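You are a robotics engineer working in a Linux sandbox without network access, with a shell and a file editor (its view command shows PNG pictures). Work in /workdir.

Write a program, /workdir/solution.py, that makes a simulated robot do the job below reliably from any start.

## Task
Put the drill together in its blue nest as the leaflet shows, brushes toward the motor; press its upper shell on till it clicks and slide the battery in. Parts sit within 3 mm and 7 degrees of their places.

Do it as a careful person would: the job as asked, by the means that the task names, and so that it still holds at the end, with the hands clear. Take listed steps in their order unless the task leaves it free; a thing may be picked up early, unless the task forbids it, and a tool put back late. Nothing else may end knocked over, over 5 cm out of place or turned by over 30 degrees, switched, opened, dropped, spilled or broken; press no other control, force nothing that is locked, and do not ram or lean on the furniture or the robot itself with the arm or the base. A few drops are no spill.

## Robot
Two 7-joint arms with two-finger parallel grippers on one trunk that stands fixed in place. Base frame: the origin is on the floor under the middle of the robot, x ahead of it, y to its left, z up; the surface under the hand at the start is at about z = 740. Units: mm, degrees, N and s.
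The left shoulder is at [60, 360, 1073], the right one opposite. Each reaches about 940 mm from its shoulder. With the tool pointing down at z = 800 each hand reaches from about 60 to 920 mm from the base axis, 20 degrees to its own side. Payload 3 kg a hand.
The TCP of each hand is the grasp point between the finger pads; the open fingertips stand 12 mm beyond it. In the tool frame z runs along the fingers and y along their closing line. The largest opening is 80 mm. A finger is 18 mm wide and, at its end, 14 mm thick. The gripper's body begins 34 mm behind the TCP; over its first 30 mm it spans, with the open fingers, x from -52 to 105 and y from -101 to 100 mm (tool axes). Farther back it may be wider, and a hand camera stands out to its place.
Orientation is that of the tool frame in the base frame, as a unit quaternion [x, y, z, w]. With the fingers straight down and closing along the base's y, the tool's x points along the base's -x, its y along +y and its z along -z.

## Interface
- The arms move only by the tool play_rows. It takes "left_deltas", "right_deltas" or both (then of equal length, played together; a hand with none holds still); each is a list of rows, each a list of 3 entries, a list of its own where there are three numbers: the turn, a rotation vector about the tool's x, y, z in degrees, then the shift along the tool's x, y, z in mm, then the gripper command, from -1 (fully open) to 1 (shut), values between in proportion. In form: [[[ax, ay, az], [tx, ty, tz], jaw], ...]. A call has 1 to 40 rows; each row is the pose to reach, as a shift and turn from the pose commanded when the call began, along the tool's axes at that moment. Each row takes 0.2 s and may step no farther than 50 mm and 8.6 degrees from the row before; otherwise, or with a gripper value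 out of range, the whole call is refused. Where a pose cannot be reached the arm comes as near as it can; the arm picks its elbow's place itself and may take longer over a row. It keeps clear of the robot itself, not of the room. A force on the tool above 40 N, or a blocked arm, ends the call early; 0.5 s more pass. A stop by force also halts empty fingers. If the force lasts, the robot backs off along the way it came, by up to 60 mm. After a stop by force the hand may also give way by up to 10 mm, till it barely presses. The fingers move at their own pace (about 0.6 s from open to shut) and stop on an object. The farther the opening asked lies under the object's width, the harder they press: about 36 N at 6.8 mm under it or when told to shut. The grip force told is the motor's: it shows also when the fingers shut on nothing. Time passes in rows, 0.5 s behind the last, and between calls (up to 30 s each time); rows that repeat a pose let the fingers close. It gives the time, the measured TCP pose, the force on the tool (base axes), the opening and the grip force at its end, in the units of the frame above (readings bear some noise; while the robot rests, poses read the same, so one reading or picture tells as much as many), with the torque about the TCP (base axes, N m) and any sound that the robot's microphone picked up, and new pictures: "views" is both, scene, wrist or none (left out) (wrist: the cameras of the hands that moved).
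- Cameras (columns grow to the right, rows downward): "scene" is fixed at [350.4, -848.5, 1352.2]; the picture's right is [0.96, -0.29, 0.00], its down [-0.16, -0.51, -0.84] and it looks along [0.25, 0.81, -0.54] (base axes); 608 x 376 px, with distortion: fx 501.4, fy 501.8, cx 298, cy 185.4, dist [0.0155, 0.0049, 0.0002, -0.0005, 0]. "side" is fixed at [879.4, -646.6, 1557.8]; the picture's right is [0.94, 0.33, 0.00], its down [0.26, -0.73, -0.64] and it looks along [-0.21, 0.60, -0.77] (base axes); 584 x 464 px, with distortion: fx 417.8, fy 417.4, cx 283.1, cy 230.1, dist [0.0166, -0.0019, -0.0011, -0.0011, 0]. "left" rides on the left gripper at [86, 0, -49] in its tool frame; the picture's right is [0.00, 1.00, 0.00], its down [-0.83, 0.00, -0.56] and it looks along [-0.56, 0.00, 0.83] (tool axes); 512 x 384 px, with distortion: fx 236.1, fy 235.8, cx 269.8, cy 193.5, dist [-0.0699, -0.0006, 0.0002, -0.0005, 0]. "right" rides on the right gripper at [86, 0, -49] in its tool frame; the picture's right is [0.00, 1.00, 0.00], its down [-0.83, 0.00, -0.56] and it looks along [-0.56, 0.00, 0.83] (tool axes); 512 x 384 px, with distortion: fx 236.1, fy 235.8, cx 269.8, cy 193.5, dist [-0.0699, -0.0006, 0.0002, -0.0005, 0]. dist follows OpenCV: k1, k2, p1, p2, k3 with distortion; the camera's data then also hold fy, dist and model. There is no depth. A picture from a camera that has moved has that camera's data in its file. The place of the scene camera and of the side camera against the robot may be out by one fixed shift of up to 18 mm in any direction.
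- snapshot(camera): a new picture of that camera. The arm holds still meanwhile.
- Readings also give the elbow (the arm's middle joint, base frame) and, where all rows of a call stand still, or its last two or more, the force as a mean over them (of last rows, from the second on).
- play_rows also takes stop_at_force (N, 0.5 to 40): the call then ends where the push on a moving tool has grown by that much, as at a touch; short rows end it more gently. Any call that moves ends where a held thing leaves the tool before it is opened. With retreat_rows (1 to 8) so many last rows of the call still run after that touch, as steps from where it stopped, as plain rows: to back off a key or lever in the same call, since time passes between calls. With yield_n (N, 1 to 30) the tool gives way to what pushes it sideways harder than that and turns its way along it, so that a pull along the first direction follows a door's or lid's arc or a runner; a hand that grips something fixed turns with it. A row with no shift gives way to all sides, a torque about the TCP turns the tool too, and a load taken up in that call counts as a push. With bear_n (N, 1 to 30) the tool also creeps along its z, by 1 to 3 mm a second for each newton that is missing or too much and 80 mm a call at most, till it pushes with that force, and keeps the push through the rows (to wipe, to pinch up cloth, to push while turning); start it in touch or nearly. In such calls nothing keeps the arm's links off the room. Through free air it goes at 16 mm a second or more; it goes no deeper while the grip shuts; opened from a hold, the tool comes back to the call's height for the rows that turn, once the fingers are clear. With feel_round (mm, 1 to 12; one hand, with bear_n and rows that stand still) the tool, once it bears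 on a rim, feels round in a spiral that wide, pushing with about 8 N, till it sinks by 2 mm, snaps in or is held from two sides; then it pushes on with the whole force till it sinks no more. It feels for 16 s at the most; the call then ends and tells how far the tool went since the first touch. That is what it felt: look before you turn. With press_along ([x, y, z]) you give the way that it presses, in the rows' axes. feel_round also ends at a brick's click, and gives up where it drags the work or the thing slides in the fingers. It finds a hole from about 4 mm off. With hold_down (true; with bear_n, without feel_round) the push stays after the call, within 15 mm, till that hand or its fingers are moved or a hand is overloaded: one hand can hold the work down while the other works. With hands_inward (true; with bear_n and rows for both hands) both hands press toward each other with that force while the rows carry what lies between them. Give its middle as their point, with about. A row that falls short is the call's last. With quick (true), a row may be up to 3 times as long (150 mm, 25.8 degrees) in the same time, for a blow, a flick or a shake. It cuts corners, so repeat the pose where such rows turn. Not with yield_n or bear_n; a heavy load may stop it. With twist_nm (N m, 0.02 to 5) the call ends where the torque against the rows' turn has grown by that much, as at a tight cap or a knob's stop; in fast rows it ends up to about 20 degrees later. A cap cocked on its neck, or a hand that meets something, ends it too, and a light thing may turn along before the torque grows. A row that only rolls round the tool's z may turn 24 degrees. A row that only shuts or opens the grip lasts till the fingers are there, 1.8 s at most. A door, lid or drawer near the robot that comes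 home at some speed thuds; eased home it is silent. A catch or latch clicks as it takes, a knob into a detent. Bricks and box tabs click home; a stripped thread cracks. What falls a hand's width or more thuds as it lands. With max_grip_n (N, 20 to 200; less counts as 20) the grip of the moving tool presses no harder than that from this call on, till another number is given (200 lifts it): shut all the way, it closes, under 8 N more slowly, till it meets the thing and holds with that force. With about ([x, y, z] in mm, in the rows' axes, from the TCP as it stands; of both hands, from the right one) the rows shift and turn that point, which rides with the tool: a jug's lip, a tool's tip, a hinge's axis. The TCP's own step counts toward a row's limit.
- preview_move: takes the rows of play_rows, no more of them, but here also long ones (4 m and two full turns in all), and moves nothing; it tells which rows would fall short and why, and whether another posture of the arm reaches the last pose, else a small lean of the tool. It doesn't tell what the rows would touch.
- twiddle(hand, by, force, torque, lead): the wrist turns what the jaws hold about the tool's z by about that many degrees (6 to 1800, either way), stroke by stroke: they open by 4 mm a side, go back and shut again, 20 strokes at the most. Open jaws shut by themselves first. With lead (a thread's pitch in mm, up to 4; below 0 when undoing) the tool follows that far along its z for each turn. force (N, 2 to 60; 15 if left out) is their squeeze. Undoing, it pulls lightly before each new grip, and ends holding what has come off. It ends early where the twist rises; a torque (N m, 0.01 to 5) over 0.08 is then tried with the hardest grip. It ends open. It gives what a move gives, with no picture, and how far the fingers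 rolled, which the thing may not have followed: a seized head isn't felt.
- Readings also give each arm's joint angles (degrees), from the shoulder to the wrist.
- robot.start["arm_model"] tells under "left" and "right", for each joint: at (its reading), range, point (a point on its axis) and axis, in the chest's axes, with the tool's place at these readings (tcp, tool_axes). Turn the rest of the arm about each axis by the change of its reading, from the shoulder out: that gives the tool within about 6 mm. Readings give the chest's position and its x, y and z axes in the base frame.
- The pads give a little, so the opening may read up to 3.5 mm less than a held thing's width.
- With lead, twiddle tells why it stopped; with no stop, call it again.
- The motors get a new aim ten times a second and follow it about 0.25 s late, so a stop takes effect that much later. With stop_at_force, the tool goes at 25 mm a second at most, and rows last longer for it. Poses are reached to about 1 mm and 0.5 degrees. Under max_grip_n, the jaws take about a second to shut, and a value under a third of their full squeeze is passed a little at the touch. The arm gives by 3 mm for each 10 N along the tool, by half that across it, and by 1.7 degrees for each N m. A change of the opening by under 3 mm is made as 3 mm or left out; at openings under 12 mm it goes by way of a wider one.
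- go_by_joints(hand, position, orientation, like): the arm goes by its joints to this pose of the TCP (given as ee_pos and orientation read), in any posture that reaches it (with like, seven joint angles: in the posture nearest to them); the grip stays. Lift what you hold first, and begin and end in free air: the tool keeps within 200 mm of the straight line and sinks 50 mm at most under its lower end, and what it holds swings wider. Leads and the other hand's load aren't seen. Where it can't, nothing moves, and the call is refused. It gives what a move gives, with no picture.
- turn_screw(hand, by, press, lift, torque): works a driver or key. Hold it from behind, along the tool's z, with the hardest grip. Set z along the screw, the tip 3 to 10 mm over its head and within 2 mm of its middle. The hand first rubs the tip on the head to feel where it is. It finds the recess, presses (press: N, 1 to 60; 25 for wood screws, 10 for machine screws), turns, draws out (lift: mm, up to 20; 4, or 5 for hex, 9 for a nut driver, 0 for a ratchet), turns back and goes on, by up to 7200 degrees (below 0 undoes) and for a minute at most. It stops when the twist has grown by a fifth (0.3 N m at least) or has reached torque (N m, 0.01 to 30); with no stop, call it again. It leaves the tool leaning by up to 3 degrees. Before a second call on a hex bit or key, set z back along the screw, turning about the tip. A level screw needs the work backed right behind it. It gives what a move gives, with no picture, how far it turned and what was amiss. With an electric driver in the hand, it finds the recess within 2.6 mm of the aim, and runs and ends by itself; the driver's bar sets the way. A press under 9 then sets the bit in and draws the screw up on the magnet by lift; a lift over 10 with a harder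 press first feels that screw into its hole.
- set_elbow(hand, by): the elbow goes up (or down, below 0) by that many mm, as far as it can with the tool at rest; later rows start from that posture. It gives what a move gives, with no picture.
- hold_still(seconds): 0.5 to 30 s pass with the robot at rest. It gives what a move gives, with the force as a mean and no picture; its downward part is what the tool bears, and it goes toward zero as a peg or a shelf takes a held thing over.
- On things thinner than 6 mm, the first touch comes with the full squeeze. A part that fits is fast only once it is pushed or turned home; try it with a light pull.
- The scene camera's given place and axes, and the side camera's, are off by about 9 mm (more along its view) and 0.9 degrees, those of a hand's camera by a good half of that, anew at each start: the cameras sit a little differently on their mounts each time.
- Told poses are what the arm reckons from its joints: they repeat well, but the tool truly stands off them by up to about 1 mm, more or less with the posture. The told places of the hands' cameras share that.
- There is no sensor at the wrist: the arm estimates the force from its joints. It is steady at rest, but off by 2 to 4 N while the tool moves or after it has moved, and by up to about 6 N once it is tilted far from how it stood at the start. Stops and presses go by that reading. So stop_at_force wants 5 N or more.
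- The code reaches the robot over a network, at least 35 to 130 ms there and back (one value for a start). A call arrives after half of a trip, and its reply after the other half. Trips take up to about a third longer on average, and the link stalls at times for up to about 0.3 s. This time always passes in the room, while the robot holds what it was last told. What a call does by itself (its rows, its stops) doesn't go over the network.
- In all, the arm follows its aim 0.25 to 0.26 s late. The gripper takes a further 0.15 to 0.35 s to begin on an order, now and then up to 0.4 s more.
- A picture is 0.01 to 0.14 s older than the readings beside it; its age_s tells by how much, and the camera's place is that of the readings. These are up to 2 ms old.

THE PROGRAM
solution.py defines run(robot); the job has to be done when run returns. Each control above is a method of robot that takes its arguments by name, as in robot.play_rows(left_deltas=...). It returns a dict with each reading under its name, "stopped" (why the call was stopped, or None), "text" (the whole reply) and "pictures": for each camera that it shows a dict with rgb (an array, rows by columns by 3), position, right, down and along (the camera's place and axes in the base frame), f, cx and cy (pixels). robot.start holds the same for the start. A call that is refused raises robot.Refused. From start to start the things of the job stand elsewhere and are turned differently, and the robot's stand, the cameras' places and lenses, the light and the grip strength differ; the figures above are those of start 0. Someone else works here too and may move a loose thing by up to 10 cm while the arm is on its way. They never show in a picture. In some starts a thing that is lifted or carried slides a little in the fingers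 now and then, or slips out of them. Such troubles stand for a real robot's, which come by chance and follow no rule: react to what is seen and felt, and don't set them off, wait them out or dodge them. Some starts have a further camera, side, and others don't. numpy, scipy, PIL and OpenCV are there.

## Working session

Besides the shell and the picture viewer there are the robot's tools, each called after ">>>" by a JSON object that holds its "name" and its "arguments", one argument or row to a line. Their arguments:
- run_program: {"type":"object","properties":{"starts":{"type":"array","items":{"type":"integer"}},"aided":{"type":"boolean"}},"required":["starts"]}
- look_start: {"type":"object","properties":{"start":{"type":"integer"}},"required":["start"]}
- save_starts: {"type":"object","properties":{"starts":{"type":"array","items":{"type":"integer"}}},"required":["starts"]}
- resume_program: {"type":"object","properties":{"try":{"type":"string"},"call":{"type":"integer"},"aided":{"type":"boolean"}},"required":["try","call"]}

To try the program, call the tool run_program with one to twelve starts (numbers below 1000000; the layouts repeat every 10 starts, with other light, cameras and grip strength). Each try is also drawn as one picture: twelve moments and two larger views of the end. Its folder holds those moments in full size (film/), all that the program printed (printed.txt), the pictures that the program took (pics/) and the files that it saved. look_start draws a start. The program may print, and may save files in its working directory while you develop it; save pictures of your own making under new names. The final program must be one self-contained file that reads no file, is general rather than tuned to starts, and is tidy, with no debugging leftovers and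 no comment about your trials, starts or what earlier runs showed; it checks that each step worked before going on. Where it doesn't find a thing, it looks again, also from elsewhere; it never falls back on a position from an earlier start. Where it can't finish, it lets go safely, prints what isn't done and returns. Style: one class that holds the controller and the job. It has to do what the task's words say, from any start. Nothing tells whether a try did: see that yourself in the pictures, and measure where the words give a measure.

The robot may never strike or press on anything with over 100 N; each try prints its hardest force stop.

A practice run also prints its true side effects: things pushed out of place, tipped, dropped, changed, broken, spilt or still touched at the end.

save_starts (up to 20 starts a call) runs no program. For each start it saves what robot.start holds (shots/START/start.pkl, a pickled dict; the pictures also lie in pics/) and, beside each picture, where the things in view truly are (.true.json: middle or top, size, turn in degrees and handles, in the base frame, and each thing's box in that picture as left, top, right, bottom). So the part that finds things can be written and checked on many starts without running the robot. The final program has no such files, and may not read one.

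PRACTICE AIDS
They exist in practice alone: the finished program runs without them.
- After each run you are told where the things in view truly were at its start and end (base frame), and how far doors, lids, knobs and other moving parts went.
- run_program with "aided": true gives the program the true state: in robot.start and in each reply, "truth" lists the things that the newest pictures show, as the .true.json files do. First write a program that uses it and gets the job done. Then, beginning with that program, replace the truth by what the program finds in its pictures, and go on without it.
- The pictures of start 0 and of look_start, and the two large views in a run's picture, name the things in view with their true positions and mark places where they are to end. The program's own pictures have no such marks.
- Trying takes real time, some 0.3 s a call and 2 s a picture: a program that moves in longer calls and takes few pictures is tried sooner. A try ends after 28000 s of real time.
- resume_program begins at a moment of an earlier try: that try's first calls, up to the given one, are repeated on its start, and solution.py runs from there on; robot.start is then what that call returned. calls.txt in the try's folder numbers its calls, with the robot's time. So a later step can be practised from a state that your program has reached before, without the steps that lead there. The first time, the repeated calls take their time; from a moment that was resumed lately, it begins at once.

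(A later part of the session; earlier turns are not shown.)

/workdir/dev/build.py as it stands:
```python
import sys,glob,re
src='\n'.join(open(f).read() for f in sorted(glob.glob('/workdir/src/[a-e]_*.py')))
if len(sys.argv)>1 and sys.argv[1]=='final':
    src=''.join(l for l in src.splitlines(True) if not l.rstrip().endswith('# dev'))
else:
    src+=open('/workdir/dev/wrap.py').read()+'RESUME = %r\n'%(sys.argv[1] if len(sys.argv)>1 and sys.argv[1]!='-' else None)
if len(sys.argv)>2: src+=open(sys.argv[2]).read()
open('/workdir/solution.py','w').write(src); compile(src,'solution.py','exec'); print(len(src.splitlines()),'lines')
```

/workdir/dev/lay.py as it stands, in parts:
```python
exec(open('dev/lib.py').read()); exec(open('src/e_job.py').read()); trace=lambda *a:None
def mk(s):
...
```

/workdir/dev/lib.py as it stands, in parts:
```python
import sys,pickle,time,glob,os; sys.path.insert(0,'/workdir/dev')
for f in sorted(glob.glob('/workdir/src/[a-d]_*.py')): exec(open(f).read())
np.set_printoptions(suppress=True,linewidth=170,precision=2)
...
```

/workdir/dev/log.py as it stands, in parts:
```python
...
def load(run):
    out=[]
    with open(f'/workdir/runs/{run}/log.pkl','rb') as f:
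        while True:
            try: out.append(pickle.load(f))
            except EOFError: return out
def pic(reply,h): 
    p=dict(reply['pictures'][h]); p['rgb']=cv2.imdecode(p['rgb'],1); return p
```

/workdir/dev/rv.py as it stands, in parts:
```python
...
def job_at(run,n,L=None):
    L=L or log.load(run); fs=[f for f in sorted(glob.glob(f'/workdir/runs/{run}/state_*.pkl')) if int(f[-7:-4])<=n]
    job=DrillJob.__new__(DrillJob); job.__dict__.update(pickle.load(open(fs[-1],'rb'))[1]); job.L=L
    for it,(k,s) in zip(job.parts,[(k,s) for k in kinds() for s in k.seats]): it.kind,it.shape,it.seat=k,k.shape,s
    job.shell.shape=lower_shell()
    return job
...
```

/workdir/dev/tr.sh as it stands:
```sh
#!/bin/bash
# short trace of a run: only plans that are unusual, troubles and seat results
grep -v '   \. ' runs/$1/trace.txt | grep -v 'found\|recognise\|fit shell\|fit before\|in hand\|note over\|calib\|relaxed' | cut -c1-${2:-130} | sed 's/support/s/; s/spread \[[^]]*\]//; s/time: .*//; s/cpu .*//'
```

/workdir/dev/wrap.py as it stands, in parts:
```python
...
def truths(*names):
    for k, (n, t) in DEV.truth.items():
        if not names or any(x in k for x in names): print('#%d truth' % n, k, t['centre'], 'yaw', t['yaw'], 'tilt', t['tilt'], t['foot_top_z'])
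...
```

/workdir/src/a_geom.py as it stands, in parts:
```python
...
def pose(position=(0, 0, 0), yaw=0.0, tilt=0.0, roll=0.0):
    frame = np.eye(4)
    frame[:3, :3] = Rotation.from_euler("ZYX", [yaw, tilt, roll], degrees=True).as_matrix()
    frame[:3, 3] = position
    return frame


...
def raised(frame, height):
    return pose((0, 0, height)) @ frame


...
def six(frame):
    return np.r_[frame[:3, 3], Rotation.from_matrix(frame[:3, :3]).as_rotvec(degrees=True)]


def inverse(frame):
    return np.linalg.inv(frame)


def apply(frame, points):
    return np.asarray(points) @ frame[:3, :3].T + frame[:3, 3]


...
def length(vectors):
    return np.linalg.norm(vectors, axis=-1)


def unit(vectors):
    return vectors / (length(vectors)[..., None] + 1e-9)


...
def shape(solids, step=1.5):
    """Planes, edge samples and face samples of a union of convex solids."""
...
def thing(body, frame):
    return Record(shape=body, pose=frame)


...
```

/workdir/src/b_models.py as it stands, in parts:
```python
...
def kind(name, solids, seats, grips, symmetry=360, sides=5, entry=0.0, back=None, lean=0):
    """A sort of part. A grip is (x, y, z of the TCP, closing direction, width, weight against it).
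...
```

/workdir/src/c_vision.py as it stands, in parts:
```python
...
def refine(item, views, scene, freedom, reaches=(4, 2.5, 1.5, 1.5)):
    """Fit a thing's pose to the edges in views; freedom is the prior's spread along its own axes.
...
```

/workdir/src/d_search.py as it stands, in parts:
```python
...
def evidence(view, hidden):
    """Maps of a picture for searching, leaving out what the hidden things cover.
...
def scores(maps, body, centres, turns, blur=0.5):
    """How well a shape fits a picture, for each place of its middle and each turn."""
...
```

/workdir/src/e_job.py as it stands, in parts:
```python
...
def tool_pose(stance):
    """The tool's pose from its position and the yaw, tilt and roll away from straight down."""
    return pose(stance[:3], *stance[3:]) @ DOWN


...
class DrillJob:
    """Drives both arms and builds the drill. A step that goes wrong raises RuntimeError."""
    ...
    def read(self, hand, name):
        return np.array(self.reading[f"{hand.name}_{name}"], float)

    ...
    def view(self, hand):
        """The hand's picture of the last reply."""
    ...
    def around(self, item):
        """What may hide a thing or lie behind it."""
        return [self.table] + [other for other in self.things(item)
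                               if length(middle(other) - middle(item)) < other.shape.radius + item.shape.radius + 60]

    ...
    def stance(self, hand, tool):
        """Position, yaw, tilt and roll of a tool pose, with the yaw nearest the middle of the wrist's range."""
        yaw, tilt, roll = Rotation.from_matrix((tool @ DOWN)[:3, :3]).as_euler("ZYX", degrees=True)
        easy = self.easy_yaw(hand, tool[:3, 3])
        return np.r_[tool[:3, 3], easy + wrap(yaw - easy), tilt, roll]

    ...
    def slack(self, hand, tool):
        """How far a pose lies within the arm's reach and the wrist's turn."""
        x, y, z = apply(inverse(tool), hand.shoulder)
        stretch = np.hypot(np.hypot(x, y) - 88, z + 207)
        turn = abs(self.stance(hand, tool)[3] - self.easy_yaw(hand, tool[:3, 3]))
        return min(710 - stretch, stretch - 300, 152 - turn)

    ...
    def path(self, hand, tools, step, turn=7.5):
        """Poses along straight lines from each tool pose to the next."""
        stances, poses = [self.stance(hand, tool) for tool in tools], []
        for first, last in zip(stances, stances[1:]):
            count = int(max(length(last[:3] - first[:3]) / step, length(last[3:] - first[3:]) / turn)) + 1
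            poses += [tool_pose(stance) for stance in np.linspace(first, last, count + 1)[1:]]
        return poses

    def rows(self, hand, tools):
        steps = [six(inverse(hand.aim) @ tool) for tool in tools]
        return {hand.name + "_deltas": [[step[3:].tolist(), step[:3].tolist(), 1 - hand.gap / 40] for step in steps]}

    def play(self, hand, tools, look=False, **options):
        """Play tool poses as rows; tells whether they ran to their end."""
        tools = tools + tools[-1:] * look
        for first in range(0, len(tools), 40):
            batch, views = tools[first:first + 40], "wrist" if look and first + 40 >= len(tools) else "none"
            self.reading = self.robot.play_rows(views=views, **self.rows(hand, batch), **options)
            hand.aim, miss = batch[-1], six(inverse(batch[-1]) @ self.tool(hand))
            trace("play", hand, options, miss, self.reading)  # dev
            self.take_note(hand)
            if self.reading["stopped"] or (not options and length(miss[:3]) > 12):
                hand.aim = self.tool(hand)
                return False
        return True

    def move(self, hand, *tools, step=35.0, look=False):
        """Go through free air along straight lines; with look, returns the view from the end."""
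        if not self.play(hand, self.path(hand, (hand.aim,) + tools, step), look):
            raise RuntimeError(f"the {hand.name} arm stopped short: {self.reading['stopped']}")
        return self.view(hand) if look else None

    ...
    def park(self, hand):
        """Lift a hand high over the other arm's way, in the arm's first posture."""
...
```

```bash
cd /workdir && python3 - <<'E'
s=open('src/e_job.py').read()
old=s[s.index("    def rows(self, hand, tools):"):s.index("    def play(self")]
new='''    def rows(self, hand, tools):
        rows, before = [], np.zeros(3)
        for tool in tools:
            shift, turn = np.split(six(inverse(hand.aim) @ tool), 2)
            before = min(turn, turn - 360 * unit(turn), key=lambda way: length(way - before))
            rows.append([before.tolist(), shift.tolist(), 1 - hand.gap / 40])
        return {hand.name + "_deltas": rows}

'''
open('src/e_job.py','w').write(s.replace(old,new))
E
cat > /tmp/exp.py <<'E'
def experiment(job):
    h = job.hands[1]
    job.park(job.hands[0]); job.park(h)
    for yaw in (-240, -225, -210, -200, -190):
        for tilt, roll in ((40, 0), (50, 0), (50, 10), (50, 20)):
                t = tool_pose([921.6, 160, 768, yaw, tilt, roll])
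                st = [job.stance(h, h.aim)] + [np.array([921.6, 160, 832, yaw, tilt, roll]), np.array([921.6, 160, 768, yaw, tilt, roll])]
                tools = [tool_pose(s) for a, b in zip(st, st[1:]) for s in np.linspace(a, b, 13)[1:]]
                r = job.robot.preview_move(**job.rows(h, tools))
                print(yaw, tilt, roll, round(job.slack(h, t)), r['text'].replace('left hand would fall short', '').replace('another posture of the arm reaches the last pose', 'OTHER')[-150:], sep=' | ')
    job.move(h, tool_pose([600, 200, 1000, -190, 20, 0])); job.move(h, tool_pose([600, 200, 1000, 80, 0, 0]))
E
python3 dev/build.py - /tmp/exp.py
```

```text
1641 lines
```

>>> {"name": "run_program", "arguments": {
  "starts": [6],
  "aided": true
}}

```text
start 6: the program ran to its end; ended at 24 s after 24 calls; force stops 0; side effects: none; picture: runs/021_start6/film.png
truly, at the start (base frame, mm): gear unit with chuck middle [768.0, 188.0, 760.0], turned -89.0 degrees; drill motor middle [594.0, 199.0, 758.0], turned 61.0 degrees; brass brush holder middle [752.0, -161.0, 752.0], turned 18.0 degrees; brass brush holder middle [922.0, 159.0, 752.0], turned -159.0 degrees; dust filter middle [667.0, 192.0, 753.0], turned -162.0 degrees; red speed slide middle [458.0, -82.0, 751.0], turned 169.0 degrees; white work light middle [419.0, -42.0, 751.0], turned 56.0 degrees; yellow reversing lever middle [770.0, -88.0, 751.0], turned -140.0 degrees; belt clip middle [535.0, 177.0, 751.0], turned 96.0 degrees; trigger switch middle [413.0, 136.0, 756.0], turned -144.0 degrees; blue capacitor middle [554.0, -221.0, 755.0], turned -149.0 degrees; green control board middle [655.0, 75.0, 756.0], turned 82.0 degrees; grey terminal block middle [641.0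, -223.0, 755.0], turned -105.0 degrees; drill battery middle [418.0, -159.0, 764.0], turned 117.0 degrees; upper drill shell middle [595.0, -366.0, 752.0], turned 70.0 degrees; lower drill shell middle [637.0, -84.0, 758.0], turned -90.0 degrees
truly, at the end (base frame, mm): gear unit with chuck middle [768.0, 188.0, 760.0], turned -89.0 degrees; drill motor middle [594.0, 199.0, 758.0], turned 61.0 degrees; brass brush holder middle [752.0, -161.0, 752.0], turned 18.0 degrees; brass brush holder middle [922.0, 159.0, 752.0], turned -159.0 degrees; dust filter middle [667.0, 192.0, 753.0], turned -162.0 degrees; red speed slide middle [458.0, -82.0, 751.0], turned 169.0 degrees; white work light middle [419.0, -42.0, 751.0], turned 56.0 degrees; yellow reversing lever middle [770.0, -88.0, 751.0], turned -140.0 degrees; belt clip middle [535.0, 177.0, 751.0], turned 96.0 degrees; trigger switch middle [413.0, 136.0, 756.0], turned -144.0 degrees; blue capacitor middle [554.0, -221.0, 755.0], turned -149.0 degrees; green control board middle [655.0, 75.0, 756.0], turned 82.0 degrees; grey terminal block middle [641.0, -223.0, 755.0], turned -105.0 degrees; drill battery middle [418.0, -159.0, 764.0], turned 117.0 degrees; upper drill shell middle [595.0, -366.0, 752.0], turned 70.0 degrees; lower drill shell middle [637.0, -84.0, 758.0], turned -90.0 degrees
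cpu 4 real 13 robot 24 calls 24
```

```bash
cd /workdir && cut -c1-250 runs/021_start6/trace.txt | sed 's/(1 is at the shoulder)//g; s/: row [0-9, ]*(row/(r/g; s/short by//g; s/every row is in reach/OK/g; s/degrees/d/g' | cut -c1-200
```

```text
#1 note parked right [6.30 10.40 -4.10 74.30 0.80 95.30 2.30] None
#2 note parked left [2.40 10.30 0.60 74.40 -0.10 95.30 3.00] None
-240 | 40 | 0 | -28 | 22, 23, 24 (row 12: joint 2, 7 at its end ;  24.0 mm and 12.0 d; no clear posture reaches the last pose from here)
-240 | 50 | 0 | -26 | 22, 23, 24 (row 12: joint 2, 7 at its end ;  28.0 mm and 17.0 d; no clear posture reaches the last pose from here)
-240 | 50 | 10 | -44 | 22, 23, 24 (row 12: joint 2, 7 at its end ;  42.0 mm and 26.0 d; no clear posture reaches the last pose from here)
-240 | 50 | 20 | -72 | , 22, 23, 24 (row 11: joint 2, 7 at its end ;  9.0 mm and 4.0 d; no clear posture reaches the last pose from here)
-225 | 40 | 0 | -15 | , 22, 23, 24 (row 16: joint 2, 7 at its end ;  6.0 mm and 0.0 d; no clear posture reaches the last pose from here)
-225 | 50 | 0 | -15 |  row 12, 13, 14, 15, 16, 17, 18, 19, 20, 21, 22, 23, 24 (row 12: joint 2, 7 at its end ;  4.0 mm and 2.0 d; OTHER)
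-225 | 50 | 10 | -19 | 22, 23, 24 (row 12: joint 2, 7 at its end ;  18.0 mm and 10.0 d; no clear posture reaches the last pose from here)
-225 | 50 | 20 | -39 | 22, 23, 24 (row 12: joint 2, 7 at its end ;  32.0 mm and 18.0 d; no clear posture reaches the last pose from here)
-210 | 40 | 0 | -6 | OK
-210 | 50 | 0 | -1 | OK
-210 | 50 | 10 | -5 | (r 21: joint 2, 7 at its end ;  6.0 mm and 0.0 d; OTHER)
-210 | 50 | 20 | -15 |  22, 23, 24 (row 12: joint 2, 7 at its end ;  10.0 mm and 4.0 d; no clear posture reaches the last pose from here)
-200 | 40 | 0 | -4 | OK
-200 | 50 | 0 | -1 | OK
-200 | 50 | 10 | -1 | OK
-200 | 50 | 20 | -6 | (r 20: joint 2, 7 at its end ;  5.0 mm and 0.0 d; OTHER)
-190 | 40 | 0 | -4 | OK
-190 | 50 | 0 | -1 | OK
-190 | 50 | 10 | -1 | OK
-190 | 50 | 20 | -1 | OK
#23   . l [600.2 199.7 1000.5] miss [0.4 0.3 -0.4 -0.1 0.0 0.2] F [-2.0 -0.1 1.0] gap 80.0 0.0  
#24   . l [599.8 200.1 1001.0] miss [-0.1 0.2 -1.0 0.0 0.3 -0.3] F [-1.3 -0.5 -2.0] gap 80.0 0.1  
```

```bash
cd /workdir && export OMP_NUM_THREADS=1 OPENBLAS_NUM_THREADS=1 && cat dev/log.py && cat > dev/replay.py <<'E'
# replay a logged run with the code that made it; dumps the in-hand views
import sys,pickle,glob,os,copy; sys.path.insert(0,'/workdir/dev')
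import log
run,src=sys.argv[1:3]
for f in sorted(glob.glob('/workdir/src/[a-d]_*.py')): exec(open(f).read())
exec(open(src).read()); trace=lambda *a:None
L=log.load(run)
def rep(e):
    r=dict(e[3]); r['pictures']={h:log.pic(r,h) for h in r['pictures']}; return r
class Fake:
    class Refused(Exception): pass
    def __init__(s): s.start=rep(L[0]); s.n=0
    def __getattr__(s,name):
        def call(**a):
            s.n+=1; assert L[s.n][1]==name,(s.n,name,L[s.n][1]); return rep(L[s.n])
        return call
robot=Fake(); job=DrillJob(robot); out=[]
fs=sorted(glob.glob(f'/workdir/runs/{run}/state_*.pkl')); robot.n,st=pickle.load(open(fs[0],'rb')); st.pop('robot'); job.__dict__.update(st)
old=DrillJob.inspect_hold
def hook(self,hand,view,dry=False):
    p=hand.load; p.pose=view.tool@p.hold
    v=Record(**vars(view)); v.near=list(v.near); v.image=v.image.astype(np.float16)
    out.append(Record(n=robot.n,name=p.kind.name,shape=p.shape,hold=p.hold.copy(),view=v,scene=[thing(o.shape,o.pose.copy()) for o in self.around(p)],dry=dry))
    return old(self,hand,view,dry)
DrillJob.inspect_hold=hook
job.run()
for p in job.parts: p.shape.templates.clear()
pickle.dump(out,open(f'/tmp/holds_{run}.pkl','wb')); print(run,len(out),robot.n)
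E
(python3 dev/replay.py 019_start0 dev/e_job_v3.txt | tail -3) & (python3 dev/replay.py 019_start1 dev/e_job_v3.txt | tail -3; python3 dev/replay.py 019_start3 dev/e_job_v3.txt | tail -3); wait
```

```text
import pickle,cv2,numpy as np
def load(run):
    out=[]
    with open(f'/workdir/runs/{run}/log.pkl','rb') as f:
        while True:
            try: out.append(pickle.load(f))
            except EOFError: return out
def pic(reply,h): 
    p=dict(reply['pictures'][h]); p['rgb']=cv2.imdecode(p['rgb'],1); return pTraceback (most recent call last):
  File "/workdir/dev/replay.py", line 7, in <module>
    L=log.load(run)
  File "/workdir/dev/log.py", line 4, in load
    with open(f'/workdir/runs/{run}/log.pkl','rb') as f:
         ~~~~^^^^^^^^^^^^^^^^^^^^^^^^^^^^^^^^^^^^^
FileNotFoundError: [Errno 2] No such file or directory: '/workdir/runs/<function run at 0x7f8c31ffe200>/log.pkl'
Traceback (most recent call last):
  File "/workdir/dev/replay.py", line 7, in <module>
    L=log.load(run)
  File "/workdir/dev/log.py", line 4, in load
    with open(f'/workdir/runs/{run}/log.pkl','rb') as f:
         ~~~~^^^^^^^^^^^^^^^^^^^^^^^^^^^^^^^^^^^^^
FileNotFoundError: [Errno 2] No such file or directory: '/workdir/runs/<function run at 0x7f78c088a200>/log.pkl'
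Traceback (most recent call last):
  File "/workdir/dev/replay.py", line 7, in <module>
    L=log.load(run)
  File "/workdir/dev/log.py", line 4, in load
    with open(f'/workdir/runs/{run}/log.pkl','rb') as f:
         ~~~~^^^^^^^^^^^^^^^^^^^^^^^^^^^^^^^^^^^^^
FileNotFoundError: [Errno 2] No such file or directory: '/workdir/runs/<function run at 0x7f3ce6246200>/log.pkl'
```

```bash
cd /workdir && export OMP_NUM_THREADS=1 OPENBLAS_NUM_THREADS=1 && sed -i 's/^run,src=/RUN,src=/; s/log.load(run)/log.load(RUN)/; s/{run}/{RUN}/g; s/print(run,/print(RUN,/' dev/replay.py && (python3 dev/replay.py 019_start0 dev/e_job_v3.txt 2>&1| tail -3) & (cd /workdir; sleep 1; export OMP_NUM_THREADS=1 OPENBLAS_NUM_THREADS=1; python3 dev/replay.py 019_start1 dev/e_job_v3.txt 2>&1| tail -3; python3 dev/replay.py 019_start3 dev/e_job_v3.txt 2>&1| tail -3); wait
```

```text
Setback: the gear unit is not where it was.
The drill is together.
019_start1 51 477
Setback: the control board does not go in.
The drill is together.
019_start0 72 631
Setback: the trigger switch slipped out of the fingers.
The drill is together.
019_start3 55 466
```

```bash
cd /workdir && export OMP_NUM_THREADS=1 OPENBLAS_NUM_THREADS=1 && cat > dev/t22.py <<'E'
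exec(open('dev/rv.py').read())
for RUN in sys.argv[1:]:
    t0=time.time()
    for h in pickle.load(open(f'/tmp/holds_{RUN}.pkl','rb')):
        v=h.view; v.image=v.image.astype(np.float32); maps=evidence(v,[])
        frame=v.tool@h.hold; drops=np.arange(-2,12.1,.5)
        c=apply(frame,h.shape.middle)-drops[:,None]*[0,0,1]
        s=scores(maps,h.shape,c,frame[None,:3,:3]).ravel()
        b=s.argmax()
        seen=thing(h.shape,raised(frame,-drops[b])); fit=refine(seen,[v],h.scene,np.r_[.5*abs(h.hold[1,:2]),1,.3,.3,.5],(2.5,1.5,1.5))
        d=(seen.pose-frame)[2,3]
        print(RUN[-1],h.n,h.name[:8],'dry' if h.dry else '   ','best %.1f %.2f zero %.2f'%(drops[b],s[b],s[2:7].max()),'fit %.1f s %.2f'%(-d,fit[0]),'<<<' if abs(d)>1 else '')
    print(time.time()-t0)
E
python3 dev/t22.py 019_start0 019_start1 019_start3 > /tmp/o.txt; grep '<<<' /tmp/o.txt; grep -v '<<<' /tmp/o.txt | awk '{k=$3; f=$(NF-2); s=$(NF-6); a[k]=a[k] " " f "(" s ")"} END{for(k in a) print k, a[k]}' | cut -c1-260
```

```text
0 365 control      best 3.5 0.74 zero 0.40 fit 3.3 s 0.74 <<<
0 367 control      best 3.5 0.54 zero 0.17 fit 3.7 s 0.70 <<<
0 372 control      best 3.5 0.54 zero 0.18 fit 3.7 s 0.69 <<<
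0 379 control      best 7.0 0.57 zero 0.06 fit 6.8 s 0.71 <<<
0 389 control      best 6.5 0.53 zero 0.06 fit 6.7 s 0.72 <<<
0 394 control      best 6.5 0.53 zero 0.07 fit 6.7 s 0.66 <<<
0 398 control      best 7.0 0.55 zero 0.06 fit 6.8 s 0.71 <<<
0 402 control      best 6.5 0.55 zero 0.05 fit 6.7 s 0.70 <<<
0 408 control      best 7.0 0.51 zero 0.06 fit 6.7 s 0.68 <<<
0 412 control      best 7.0 0.57 zero 0.09 fit 6.8 s 0.69 <<<
0 422 control      best 6.5 0.53 zero 0.06 fit 6.7 s 0.68 <<<
0 438 control      best 3.5 0.59 zero 0.21 fit 3.5 s 0.92 <<<
0 440 control      best 3.5 0.38 zero 0.25 fit 3.1 s 0.85 <<<
0 448 control      best 3.5 0.36 zero 0.17 fit 3.1 s 0.84 <<<
0 453 control      best 3.5 0.38 zero 0.23 fit 3.1 s 0.82 <<<
0 458 control      best 3.5 0.38 zero 0.23 fit 3.1 s 0.84 <<<
0 467 control      best 3.5 0.37 zero 0.17 fit 3.1 s 0.86 <<<
0 471 control      best 3.5 0.38 zero 0.20 fit 3.1 s 0.82 <<<
0 477 control      best 3.5 0.33 zero 0.14 fit 3.1 s 0.83 <<<
0 483 control      best 3.5 0.37 zero 0.17 fit 3.1 s 0.84 <<<
0 492 control      best 3.5 0.33 zero 0.13 fit 3.2 s 0.84 <<<
0 498 control      best 3.5 0.34 zero 0.13 fit 3.2 s 0.84 <<<
1 118 reversin     best 0.0 0.20 zero 0.20 fit 1.6 s 0.53 <<<
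1 139 work lig dry best -1.5 0.16 zero 0.13 fit -1.1 s 0.42 <<<
1 369 capacito     best -1.5 0.32 zero 0.30 fit -1.3 s 0.58 <<<
1 429 upper sh dry best -0.5 0.29 zero 0.29 fit -1.1 s 0.64 <<<
3 297 control      best 3.0 0.55 zero 0.16 fit 3.0 s 0.57 <<<
3 303 control      best 3.0 0.56 zero 0.16 fit 3.0 s 0.57 <<<
3 308 control      best 3.0 0.55 zero 0.16 fit 3.1 s 0.67 <<<
3 318 control      best 3.0 0.56 zero 0.16 fit 3.1 s 0.60 <<<
3 326 control      best 3.0 0.55 zero 0.15 fit 3.1 s 0.67 <<<
3 332 control      best 2.5 0.53 zero 0.16 fit 3.1 s 0.62 <<<
3 336 control      best 3.0 0.55 zero 0.16 fit 3.1 s 0.70 <<<
3 429 upper sh     best -1.5 0.08 zero 0.08 fit 1.4 s 0.47 <<<
3 431 upper sh     best -1.0 0.10 zero 0.10 fit 2.8 s 0.73 <<<awk: cmd. line:1: (FILENAME=- FNR=51) fatal: attempt to access field -1
```

```bash
cd /workdir && for r in 019_start1 019_start3; do echo == $r; dev/tr.sh $r 120 | grep -v 'parked\|preview\|s 0.00' | grep 'lever\|clip\|shell\|battery\|slid\|Setb\|to \[\|gear\|filter' ; grep -h HEARD runs/$r/trace.txt | cut -c1-200; done
```

```text
== 019_start1
#88 PLAN dust filter right cost 3 at [419 7 766 9 -0 -0] w 30 43 43  
#102 note down dust filter [0.44 0.51 0.23 -0.08 -0.24 -0.11]
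#106   fit seated dust filter s 0.86  delta [0.93 -0.69 1.01 0.10 -0.89 -0.7
#107 PLAN reversing lever right cost 3 at [424 -46 763 109 0 0] w 9 22 22  
#126 note down reversing lever [-0.12 -0.08 0.32 0.10 0.24 0.39]
#131   fit seated reversing lever s 0.59  delta [-0.74 -0.40 -0.86 -5.54 -0.
#132 PLAN work light right cost 6 at [833 -128 767 157 24 -0] w 11 25 17 to [500 -40 766 157 24 0] 
#169 PLAN speed slide right cost 0 at [522 22 764 160 0 0] w 11 24 24  
#185 note down speed slide [-0.28 0.61 0.42 0.08 0.08 0.14]
#189   fit seated speed slide s 0.67  delta [0.97 -0.15 0.85 -0.70 -1.24 0.6
#190 PLAN belt clip right cost 0 at [464 -230 764 126 -0 -0] w 12 25 25  
#205 note down belt clip [-0.41 -0.34 10.00 -0.12 -0.10 -0.02]
#211 note down belt clip [-0.15 -0.65 0.21 -0.11 0.01 -0.05]
#216   fit seated belt clip s 0.60  delta [-0.86 -0.16 0.09 -2.79 0.19 -0.19
#217 PLAN motor right cost 22 at [854 -47 764 186 35 0] w 68 77 74 to [480 0 764 186 35 0] 
#247 PLAN gear unit left cost 27 at [785 151 763 37 -0 0] w 37 50 50  
Setback: the gear unit is not where it was.
#267 PLAN gear unit left cost 38 at [736 225 764 -69 -0 0] w 37 50 50  
#282 note down gear unit [0.06 0.21 1.38 0.08 -0.57 -0.32]
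#286   fit seated gear unit s 0.53  delta [2.12 0.10 1.60 1.85 -0.66 0.12]
#305 PLAN control board left cost 6 at [830 88 772 -33 -22 -0] w 26 39 32 to [497 2 772 -33 -22 0] 
#345 PLAN capacitor left cost 0 at [724 110 769 -106 0 0] w 13 26 19 to [500 1 769 -106 0 0] 
#403 PLAN upper shell right cost 0 at [788 -370 754 17 -0 -0] w 50 63 56 to [439 121 754 17 0 0] 
#416 PLAN upper shell right cost 0 at [439 121 754 197 0 0] w 50 63 63  
#422   fit seated dust filter s 0.68  delta [-1.34 0.10 0.91 0.44 4.33 0.38]
#422   fit seated reversing lever s 0.71  delta [0.30 -1.32 1.46 -9.41 -0.15
#422   fit seated speed slide s 0.72  delta [0.13 -0.69 0.31 -1.49 0.53 1.08
#422   fit seated belt clip s 0.67  delta [-0.07 -1.93 1.47 -9.27 -1.04 0.12
#422   fit seated gear unit s 0.70  delta [1.54 -0.10 0.81 0.53 -0.37 0.54]
#438 note down upper shell [0.06 0.19 1.78 0.10 0.12 -0.33]
#443   fit seated upper shell s 0.77  delta [0.05 -0.28 1.88 0.16 0.19 -0.29
#447 PLAN battery right cost 0 at [572 -312 772 147 0 -0] w 50 63 63  
#453   fit seated reversing lever s 0.79  delta [0.09 0.30 0.35 -2.73 -0.17 
#453   fit seated speed slide s 0.76  delta [0.36 -0.74 -0.14 -1.20 -1.49 -0
#453   fit seated belt clip s 0.67  delta [1.15 -1.56 1.00 -10.65 -7.53 1.13
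#453   fit seated gear unit s 0.67  delta [2.00 -0.61 0.98 -0.44 -1.21 0.14]
#453   fit seated upper shell s 0.73  delta [0.14 -0.02 0.01 0.04 0.32 0.00]
#467 note down battery [0.21 2.48 -1.03 -0.21 0.25 -0.29]
#468 note slid [0.21 2.46 -1.11 -0.46 0.04 -0.17]
#472   fit seated battery s 0.61  delta [0.28 2.28 -0.76 0.21 -0.46 -0.45]
#445   . r [714.6 -143.8 806.9] miss [0.3 -0.1 -15.4 0.0 0.0 -0.4] F [-0.3 0.7 4.1] gap 0.0 28.1 {'stop_at_force': 32} stopped in row 26 (right hand): touch HEARD snap
#469   . r [584.6 -165.8 777.9] miss [0.2 0.2 0.5 -0.2 0.1 0.4] F [-3.6 -2.1 2.6] gap 49.8 36.0   HEARD pop
#474   . r [713.9 -143.7 806.6] miss [-0.4 0.2 -14.1 -0.1 -0.2 0.2] F [-12.7 -6.9 30.2] gap 0.0 27.8 {'stop_at_force': 32}  HEARD snap
== 019_start3
Setback: the brush holder stands otherwise than it seemed.
#91 PLAN dust filter right cost 3 at [438 167 767 92 0 -0] w 30 43 43  
#104 note down dust filter [-0.15 -0.04 -0.00 0.08 -0.08 -0.05]
#108   fit seated dust filter s 0.82  delta [1.53 0.22 0.63 -0.01 -2.20 0.05
#111 PLAN reversing lever left cost 4 at [695 78 764 51 -0 0] w 9 22 22  
#123 note down reversing lever [0.41 -0.38 0.14 0.10 0.24 0.01]
#128   fit seated reversing lever s 0.51  delta [1.46 0.86 0.40 -1.98 -0.69 
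#148 PLAN speed slide right cost 7 at [545 139 764 -59 0 0] w 11 24 24  
#165 note down speed slide [-0.22 -0.38 0.03 -0.24 -0.24 -0.18]
#169   fit seated speed slide s 0.78  delta [1.73 -1.39 0.54 -0.84 -0.08 0.6
#170 PLAN belt clip right cost 4 at [551 221 764 52 0 0] w 12 25 25  
#188 note down belt clip [0.03 0.23 -0.17 0.45 -0.15 -0.03]
#193   fit seated belt clip s 0.58  delta [0.39 0.84 0.46 -1.40 -1.35 0.23]
#196 PLAN motor right cost 0 at [776 -135 767 15 -0 0] w 36 49 42 to [430 -63 767 15 0 0] 
#233 PLAN gear unit left cost 8 at [799 248 763 -132 -0 0] w 40 53 53  
#248 note down gear unit [-0.04 0.74 1.55 0.24 -0.41 -0.22]
#252   fit seated gear unit s 0.59  delta [-0.65 1.45 0.83 3.18 0.30 -0.29]
#253 PLAN terminal block left cost 11 at [804 56 772 -139 24 -0] w 26 39 32 to [440 -40 772 -139 24 0] 
Setback: the trigger switch slipped out of the fingers.
#404 PLAN upper shell right cost 1 at [755 -351 755 92 0 0] w 50 63 56 to [536 196 754 92 0 0] 
#416 PLAN upper shell right cost 0 at [536 196 754 92 0 0] w 50 63 63  
#422   fit seated dust filter s 0.57  delta [-1.21 -1.44 1.94 -4.02 5.25 0.5
#422   fit seated reversing lever s 0.66  delta [0.46 -1.31 1.60 -8.87 0.07 
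#422   fit seated speed slide s 0.69  delta [0.16 -0.84 0.16 -2.06 -0.54 0.9
#422   fit seated belt clip s 0.67  delta [-0.01 -0.31 0.46 -3.73 0.11 0.27]
#422   fit seated gear unit s 0.66  delta [-0.14 -0.35 0.44 0.24 -0.26 0.43]
#433 note down upper shell [0.01 0.68 2.54 0.56 0.16 0.10]
#438   fit seated upper shell s 0.70  delta [-0.50 -0.02 0.40 -0.07 0.24 0.2
#439 PLAN battery right cost 0 at [464 40 772 170 0 0] w 50 63 63  
#445   fit seated reversing lever s 0.79  delta [0.51 0.07 0.40 -3.69 0.74 0
#445   fit seated speed slide s 0.62  delta [0.67 -0.39 -0.56 -2.28 -1.63 -0
#445   fit seated belt clip s 0.69  delta [-0.60 -0.42 0.21 -3.36 0.27 -0.17
#445   fit seated gear unit s 0.64  delta [0.54 -0.49 0.32 -0.90 -0.77 -0.03
#445   fit seated upper shell s 0.68  delta [0.11 0.04 0.00 -0.09 0.29 0.00]
#459 note down battery [-0.28 0.34 -0.77 -0.24 -0.09 0.04]
#460 note slid [-0.44 0.34 -0.73 -0.45 0.16 -0.19]
#464   fit seated battery s 0.75  delta [-0.20 0.77 -0.31 0.62 0.21 -0.10]
#434   . r [616.4 -103.4 785.2] miss [-0.3 -0.1 -12.7 -0.1 -0.2 -0.1] F [-11.9 -4.2 30.2] gap 49.5 28.0 {'stop_at_force': 28}  HEARD snap
```

```bash
cd /workdir && awk -F'[# ]' '($2>=436 && $2<=477)' runs/019_start1/trace.txt | grep -v 's.*0.00 spread\|recog' | cut -c1-200; cat > /tmp/exp.py <<'E'
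def experiment(job):
    job.robot.snapshot(camera='scene'); job.robot.snapshot(camera='right')
    truths()
E
python3 dev/build.py runs/019_start1/state_446.pkl /tmp/exp.py; ls runs/019_start1/state*; cat dev/build.py
```

```text
#436   . r [665.7 -151.4 797.8] miss [-1.9 1.6 -0.7 -0.1 -0.1 0.3] F [-0.1 1.4 0.0] gap 49.4 36.1  
#437   . r [665.7 -151.7 797.5] miss [-1.9 1.6 -0.8 -0.1 -0.1 0.3] F [-0.2 1.4 0.0] gap 49.4 36.4  
#437 note over [-0.14 -0.11 13.78 0.10 0.12 -0.33]
#438   . r [666.0 -151.9 785.5] miss [-2.1 1.3 -4.1 -0.1 -0.1 0.3] F [-1.1 1.3 1.7] gap 49.4 36.3 {'stop_at_force': 9} stopped in row 13 (right hand): touch
#438 note down upper shell [0.06 0.19 1.78 0.10 0.12 -0.33]
#439   . r [666.3 -151.8 784.7] miss [-0.3 0.1 -10.2 0.0 -0.2 -0.2] F [-10.3 -2.3 21.7] gap 49.4 36.3 {'stop_at_force': 28} 
#440   . r [666.4 -151.8 785.3] miss [-0.1 -0.0 -0.6 -0.0 0.0 0.0] F [-1.4 0.6 4.0] gap 49.4 35.5  
#441   . r [666.2 -151.9 784.2] miss [0.1 -0.1 0.5 -0.0 0.0 0.0] F [-0.7 0.3 1.4] gap 63.5 0.1  
#442   . r [666.3 -152.1 812.0] miss [0.1 -0.3 0.7 -0.0 0.0 0.0] F [-0.6 0.3 1.1] gap 63.5 0.0  
#443   . r [724.7 -142.2 831.5] miss [0.8 -0.1 0.5 -0.0 0.0 0.0] F [-0.3 0.7 2.5] gap 63.5 0.0  
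#443   fit seated upper shell support 0.77 spread [0.04 0.05 0.05 0.04 0.06 0.02] delta [0.05 -0.28 1.88 0.16 0.19 -0.29]
#444   . r [715.4 -143.1 811.9] miss [-0.5 0.6 -0.4 -0.1 -0.1 -0.3] F [-1.8 0.7 1.0] gap 0.0 27.8  
#445   . r [714.6 -143.8 806.9] miss [0.3 -0.1 -15.4 0.0 0.0 -0.4] F [-0.3 0.7 4.1] gap 0.0 28.1 {'stop_at_force': 32} stopped in row 26 (right hand): touch HEARD snap
#446   . r [714.9 -143.8 829.9] miss [-0.0 -0.1 1.6 0.0 0.0 0.2] F [-1.7 -0.1 1.1] gap 0.0 28.0  
#447 PLAN battery right cost 0 at [572 -312 772 147 0 -0] w 50 63 63  cpu 179 t 909
#448   . r [715.1 -143.7 831.7] miss [-0.2 -0.0 0.3 0.0 0.0 0.2] F [-1.1 -0.5 1.5] gap 0.0 28.3  
#449   . r [688.4 -133.3 851.3] miss [-0.5 0.4 0.7 -0.2 -0.1 0.2] F [0.4 0.0 1.3] gap 79.8 0.0  
#450   . r [688.4 -133.6 851.1] miss [-0.5 0.1 0.9 -0.2 -0.1 0.2] F [0.2 0.0 0.9] gap 79.8 0.0  
#451   . r [688.6 -133.4 850.8] miss [-0.4 -0.6 1.2 -0.1 0.1 0.4] F [0.0 0.4 1.5] gap 79.8 0.0  
#452   . r [688.6 -133.3 850.9] miss [-0.5 -0.6 1.1 -0.0 0.0 0.4] F [0.0 0.4 1.6] gap 79.8 0.1  
#453   . r [688.2 -133.5 851.1] miss [0.2 -0.2 0.9 0.1 0.1 0.1] F [-0.7 -0.6 1.3] gap 79.8 0.0  
#453   fit shell support 0.72 spread [0.02 0.02 0.03 0.03 0.04 0.02] delta [-0.08 0.36 0.22 0.00 0.00 -0.17]
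#453   fit seated reversing lever support 0.79 spread [0.63 0.36 0.21 1.47 2.24 1.64] delta [0.09 0.30 0.35 -2.73 -0.17 0.64]
#453   fit seated work light support 0.65 spread [0.20 0.19 0.17 0.77 0.84 0.77] delta [-0.20 0.25 0.30 -0.11 1.46 1.16]
#453   fit seated speed slide support 0.76 spread [1.10 0.39 1.33 0.95 2.59 0.83] delta [0.36 -0.74 -0.14 -1.20 -1.49 -0.22]
#453   fit seated belt clip support 0.67 spread [0.16 0.08 0.12 0.28 0.52 0.16] delta [1.15 -1.56 1.00 -10.65 -7.53 1.13]
#453   fit seated gear unit support 0.67 spread [0.18 0.59 0.16 1.61 0.21 0.22] delta [2.00 -0.61 0.98 -0.44 -1.21 0.14]
#453   fit seated trigger switch support 0.66 spread [0.17 0.30 0.28 0.64 0.47 0.38] delta [0.31 -4.21 0.41 -2.00 -1.53 -5.73]
#453   fit seated upper shell support 0.73 spread [0.02 0.02 0.03 0.03 0.04 0.02] delta [0.14 -0.02 0.01 0.04 0.32 0.00]
#454   . r [520.6 -277.9 830.8] miss [-1.1 -0.2 1.2 0.2 -0.2 0.5] F [-0.3 1.1 2.1] gap 63.1 0.0  
#455   . r [570.8 -311.4 808.7] miss [-1.0 -0.4 1.3 -0.0 -0.0 0.3] F [-0.9 0.7 0.2] gap 63.1 0.1  
#456   . r [570.8 -311.1 770.3] miss [-1.2 -0.5 1.5 -0.0 -0.0 0.3] F [-0.6 -0.3 3.1] gap 63.1 0.0 {'stop_at_force': 7} 
#456   fit before grip support 0.65 spread [0.05 0.06 0.04 0.06 0.08 0.06] delta [1.21 0.50 -1.60 0.06 0.02 -0.27]
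#457   . r [571.6 -311.7 771.7] miss [-1.0 -0.8 1.2 -0.0 -0.0 0.3] F [-0.3 0.5 3.5] gap 63.1 0.0  
#458   . r [571.5 -311.8 771.7] miss [-1.0 -0.6 1.2 0.1 -0.0 0.3] F [-0.5 0.2 3.4] gap 49.8 35.7  
#459   . r [571.5 -311.8 771.7] miss [-1.0 -0.6 1.2 0.1 -0.0 0.3] F [-0.5 0.2 3.4] gap 49.8 35.6  
#459   fit in hand free support 0.62 spread [0.11 0.12 0.06 0.10 0.16 0.12] delta [-0.08 0.14 -0.14 0.02 0.37 -0.01]
#460   . r [571.1 -312.1 786.8] miss [-1.2 -0.2 1.1 -0.0 -0.0 0.3] F [-0.8 -0.5 0.8] gap 49.8 36.4  
#461   . r [608.3 -160.9 831.3] miss [0.0 0.8 0.7 -0.2 0.1 -0.1] F [0.4 0.4 -1.1] gap 49.8 35.9  
#461   fit in hand free support 0.57 spread [0.10 0.14 0.06 0.09 0.15 0.11] delta [1.02 0.07 -0.53 0.00 0.62 -0.10]
#461   fit shell support 0.54 spread [0.25 0.33 0.17 0.13 0.09 0.12] delta [0.37 -1.66 0.76 0.00 0.00 0.03]
#462   . r [547.7 -171.2 831.2] miss [-0.2 0.9 0.8 -0.2 0.1 0.4] F [-0.7 -0.8 -0.3] gap 49.8 36.1  
#463   . r [548.1 -171.0 781.1] miss [-0.6 1.1 1.3 -0.2 -0.0 0.5] F [-0.6 -0.4 -0.4] gap 49.8 35.9  
#463   fit in hand free support 0.60 spread [0.10 0.11 0.05 0.07 0.15 0.11] delta [-0.29 0.07 -0.18 0.02 -0.41 0.04]
#463   fit shell support 0.56 spread [0.25 0.28 0.14 0.09 0.09 0.11] delta [-0.01 -0.08 0.02 0.00 0.00 -0.01]
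#464   . r [547.3 -170.5 778.8] miss [0.0 1.6 0.6 -0.2 0.1 0.5] F [-0.2 -1.3 0.6] gap 49.8 36.1  
#465   . r [547.8 -172.4 779.0] miss [0.2 0.8 0.8 -0.2 -0.0 0.5] F [-1.3 -0.3 -0.2] gap 49.8 36.2  
#466   . r [548.5 -171.6 779.5] miss [-0.2 1.2 0.5 -0.2 0.1 0.5] F [-1.3 0.0 0.2] gap 49.8 36.1  
#466 note over [-0.32 -34.07 0.10 -0.10 0.24 -0.52]
#467   . r [584.7 -166.1 778.4] miss [2.3 0.6 1.6 -0.2 0.2 0.3] F [-7.3 -2.9 1.6] gap 49.8 35.7 {'stop_at_force': 9} 
#467 note down battery [0.21 2.48 -1.03 -0.21 0.25 -0.29]
#468   . r [584.8 -166.0 778.4] miss [6.7 0.7 1.6 -0.0 0.5 0.2] F [-20.8 -6.0 4.5] gap 49.8 35.6 {'stop_at_force': 20} 
#468 note slid [0.21 2.46 -1.11 -0.46 0.04 -0.17]
#469   . r [584.6 -165.8 777.9] miss [0.2 0.2 0.5 -0.2 0.1 0.4] F [-3.6 -2.1 2.6] gap 49.8 36.0   HEARD pop
#470   . r [584.5 -165.8 778.4] miss [0.3 0.2 0.0 -0.2 0.1 0.5] F [-0.2 -1.4 2.9] gap 63.1 0.0  
#471   . r [585.2 -165.5 805.3] miss [-0.5 0.4 1.1 -0.2 0.1 0.5] F [-0.3 -0.4 1.3] gap 63.1 0.1  
#472   . r [643.8 -155.3 830.8] miss [0.0 0.7 1.2 -0.2 0.1 0.4] F [0.3 -0.2 2.4] gap 63.1 0.0  
#472   fit seated battery support 0.61 spread [0.13 0.09 0.06 0.12 0.15 0.15] delta [0.28 2.28 -0.76 0.21 -0.46 -0.45]
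#473   . r [713.9 -143.8 811.8] miss [-0.4 0.1 0.7 -0.1 -0.1 0.3] F [-0.2 -0.7 2.1] gap 0.0 27.9  
#474   . r [713.9 -143.7 806.6] miss [-0.4 0.2 -14.1 -0.1 -0.2 0.2] F [-12.7 -6.9 30.2] gap 0.0 27.8 {'stop_at_force': 32}  HEARD snap
#475   . r [713.7 -143.8 830.9] miss [-0.2 0.1 1.6 -0.1 -0.1 0.3] F [-0.7 0.1 0.9] gap 0.0 28.7  
#476   . r [559.8 -199.7 1019.2] miss [0.2 0.3 0.8 -0.2 0.1 0.2] F [-0.5 0.3 1.7] gap 0.0 27.8  
#477 note parked right [6.30 10.50 -4.10 74.10 1.00 95.60 2.50] None
1633 lines
runs/019_start1/state_043.pkl
runs/019_start1/state_066.pkl
runs/019_start1/state_086.pkl
runs/019_start1/state_106.pkl
runs/019_start1/state_131.pkl
runs/019_start1/state_168.pkl
runs/019_start1/state_189.pkl
runs/019_start1/state_216.pkl
runs/019_start1/state_244.pkl
runs/019_start1/state_286.pkl
runs/019_start1/state_304.pkl
runs/019_start1/state_342.pkl
runs/019_start1/state_381.pkl
runs/019_start1/state_401.pkl
runs/019_start1/state_446.pkl
runs/019_start1/state_475.pkl
import sys,glob,re
src='\n'.join(open(f).read() for f in sorted(glob.glob('/workdir/src/[a-e]_*.py')))
if len(sys.argv)>1 and sys.argv[1]=='final':
    src=''.join(l for l in src.splitlines(True) if not l.rstrip().endswith('# dev'))
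else:
    src+=open('/workdir/dev/wrap.py').read()+'RESUME = %r\n'%(sys.argv[1] if len(sys.argv)>1 and sys.argv[1]!='-' else None)
if len(sys.argv)>2: src+=open(sys.argv[2]).read()
open('/workdir/solution.py','w').write(src); compile(src,'solution.py','exec'); print(len(src.splitlines()),'lines')
```

>>> {"name": "resume_program", "arguments": {
  "try": "019_start1",
  "call": 477,
  "aided": true
}}

```text
start 1: the program crashed; ended at 982 s after 0 calls; force stops 0; side effects: none; picture: runs/022_start1/film.png
truly, at the start (base frame, mm): gear unit with chuck middle [812.0, 172.0, 760.0], turned 37.0 degrees; drill motor middle [854.0, -47.0, 758.0], turned -84.0 degrees; brass brush holder middle [658.0, 97.0, 752.0], turned 88.0 degrees; brass brush holder middle [714.0, 54.0, 752.0], turned 149.0 degrees; dust filter middle [419.0, 7.0, 753.0], turned 9.0 degrees; red speed slide middle [522.0, 23.0, 751.0], turned -19.0 degrees; white work light middle [833.0, -127.0, 751.0], turned 156.0 degrees; yellow reversing lever middle [423.0, -46.0, 751.0], turned 20.0 degrees; belt clip middle [458.0, -222.0, 751.0], turned -54.0 degrees; trigger switch middle [615.0, 120.0, 756.0], turned -88.0 degrees; blue capacitor middle [724.0, 109.0, 755.0], turned 88.0 degrees; green control board middle [833.0, 86.0, 756.0], turned 57.0 degrees; grey terminal block middle [767.0, 78.0, 755.0], turned 39.0 degrees; drill battery middle [558.0, -303.0, 764.0], turned 57.0 degrees; upper drill shell middle [762.0, -393.0, 752.0], turned 96.0 degrees; lower drill shell middle [687.0, -134.0, 758.0], turned -90.0 degrees
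truly, at the end (base frame, mm): gear unit with chuck middle [750.0, -59.0, 770.0], turned -90.0 degrees; drill motor middle [749.0, -155.0, 770.0], turned -90.0 degrees; brass brush holder middle [735.0, -174.0, 770.0], turned -90.0 degrees; brass brush holder middle [763.0, -175.0, 770.0], turned 90.0 degrees; dust filter middle [749.0, -196.0, 770.0], turned 90.0 degrees; red speed slide middle [777.0, -93.0, 770.0], turned -90.0 degrees; white work light middle [722.0, -82.0, 770.0], turned 90.0 degrees; yellow reversing lever middle [708.0, -117.0, 769.0], turned 10.0 degrees; belt clip middle [631.0, -184.0, 770.0], turned -170.0 degrees; trigger switch middle [690.0, -135.0, 770.0], turned -80.0 degrees; blue capacitor middle [669.0, -151.0, 769.0], turned 23.0 degrees; green control board middle [654.0, -154.0, 770.0], turned -80.0 degrees; grey terminal block middle [641.0, -157.0, 769.0], turned -80.0 degrees; drill battery middle [599.0, -163.0, 770.0], turned -81.0 degrees; upper drill shell middle [688.0, -133.0, 782.0], turned -90.0 degrees
Traceback (most recent call last):
  File "solution.py", line 1623, in run
    DEV.calls, state = pickle.load(open(RESUME, 'rb')); state.pop('robot'); job.__dict__.update(state)
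                                   ~~~~^^^^^^^^^^^^^^
FileNotFoundError: [Errno 2] No such file or directory: 'runs/019_start1/state_446.pkl'
```

```bash
cd /workdir && cat runs/022_*/trace.txt; grep -n -A22 'def data8' dev/lib.py; grep -n 'OFF\b\|OFFS\|NAMES' dev/lib.py | head
```

```text
45:def data8(s):
46-    C=pickle.load(open('/workdir/dev/cal8.pkl','rb')); L=cam.loadlog(f'/workdir/runs/008_start{s}/log.pkl'); tr=[]
47-    for t,h,c,o in L:
48-        for x in o['truth']:
49-            if not any(y['name']==x['name'] and length(np.subtract(y['centre'],x['centre']))<15 for y in tr): tr.append(x)
50-    vs=[mkview(c,C[s,h][0],o['state'][h+'_finger_gap']) for t,h,c,o in L if t=='over']
51-    parts=[Record(kind=KINDS[NAMES[t['name']]],shape=KINDS[NAMES[t['name']]].shape,pose=truepose(t,KINDS[NAMES[t['name']]].shape)) for t in tr if t['name'] in NAMES]
52-    leaf=[t for t in tr if 'leaflet' in t['name']][0]
53-    return vs,parts,[thing(LOWER,C[s,'right'][1]),thing(PLATE,C[s,'right'][1])],leaf
6:NAMES={'brass brush holder':'brush holder','dust filter':'dust filter','yellow reversing lever':'reversing lever','white work light':'work light','red speed slide':'speed slide','belt clip':'belt clip','drill motor':'motor','gear unit with chuck':'gear unit','grey terminal block':'terminal block','green control board':'control board','blue capacitor':'capacitor','trigger switch':'trigger switch','upper drill shell':'upper shell','drill battery':'battery'}
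51:    parts=[Record(kind=KINDS[NAMES[t['name']]],shape=KINDS[NAMES[t['name']]].shape,pose=truepose(t,KINDS[NAMES[t['name']]].shape)) for t in tr if t['name'] in NAMES]cat: 'runs/022_*/trace.txt': No such file or directory
```

```bash
cd /workdir && grep -n -B2 -A8 'def truepose' dev/lib.py; python3 - <<'E'
import sys; sys.path.insert(0,'dev'); import log
L=log.load('021_start6'); 
for t in L[0][3]['truth']:
    if 'shell' in t['name'] or 'clip' in t['name'] or 'gear' in t['name']: print(t)
E
```

```text
8-table=thing(shape([block('table',(250,1100),(-900,600),(700,740))],200),np.eye(4))
9-MOUNT=np.array([[0,-.8270,-.5622,85.8],[1,0,0,0],[0,-.5622,.8270,-48.7],[0,0,0,1]])
10:def truepose(t,body): return pose((*t['centre'][:2],740),t['yaw'])@pose((*-body.middle[:2],0))
11-def mkview(c,x=np.zeros(6),gap=80):
12-    v=straighten(c,table_colour(c['rgb'],np.array([155,150,136.]))); v.told=camera_pose(c); v.pose=v.told@nudge(x); v.tool=v.told@inverse(MOUNT)
13-    v.near=[thing(FINGER,v.tool@pose(yaw=a)@pose((0,gap/2,0))) for a in(0,180)]; return v
14-def rgb(v): return np.clip(v.image[:,:,::-1]*150,0,255).astype(np.uint8)
15-def overlay(it,v,scene,half,n=250,dots=True,text=''):
16-    c=middle(it); d=unit(c-v.pose[:3,3]); r=unit(np.cross(d,[0,0,1.])); dn=np.cross(d,r); g=np.mgrid[-1:1:n*1j,-1:1:n*1j]*half
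17-    im=cv2.remap(rgb(v),project(v,c+g[1][...,None]*r+g[0][...,None]*dn).astype(np.float32),None,cv2.INTER_CUBIC)
18-    if dots:
{'name': 'gear unit with chuck', 'centre': [768.0, 188.0, 760.0], 'size': [124.0, 41.0, 41.0], 'yaw': -89.0, 'tilt': 0, 'foot_top_z': [740.0, 781.0]}
{'name': 'belt clip', 'centre': [535.0, 177.0, 751.0], 'size': [40.0, 12.0, 21.0], 'yaw': 96.0, 'tilt': 0, 'foot_top_z': [740.0, 761.0]}
{'name': 'upper drill shell', 'centre': [595.0, -366.0, 752.0], 'size': [142.0, 180.0, 24.0], 'yaw': 70.0, 'tilt': 0, 'foot_top_z': [740.0, 764.0]}
{'name': 'lower drill shell', 'centre': [637.0, -84.0, 758.0], 'size': [142.0, 180.0, 24.0], 'yaw': -90.0, 'tilt': 0, 'foot_top_z': [746.0, 770.0]}
```

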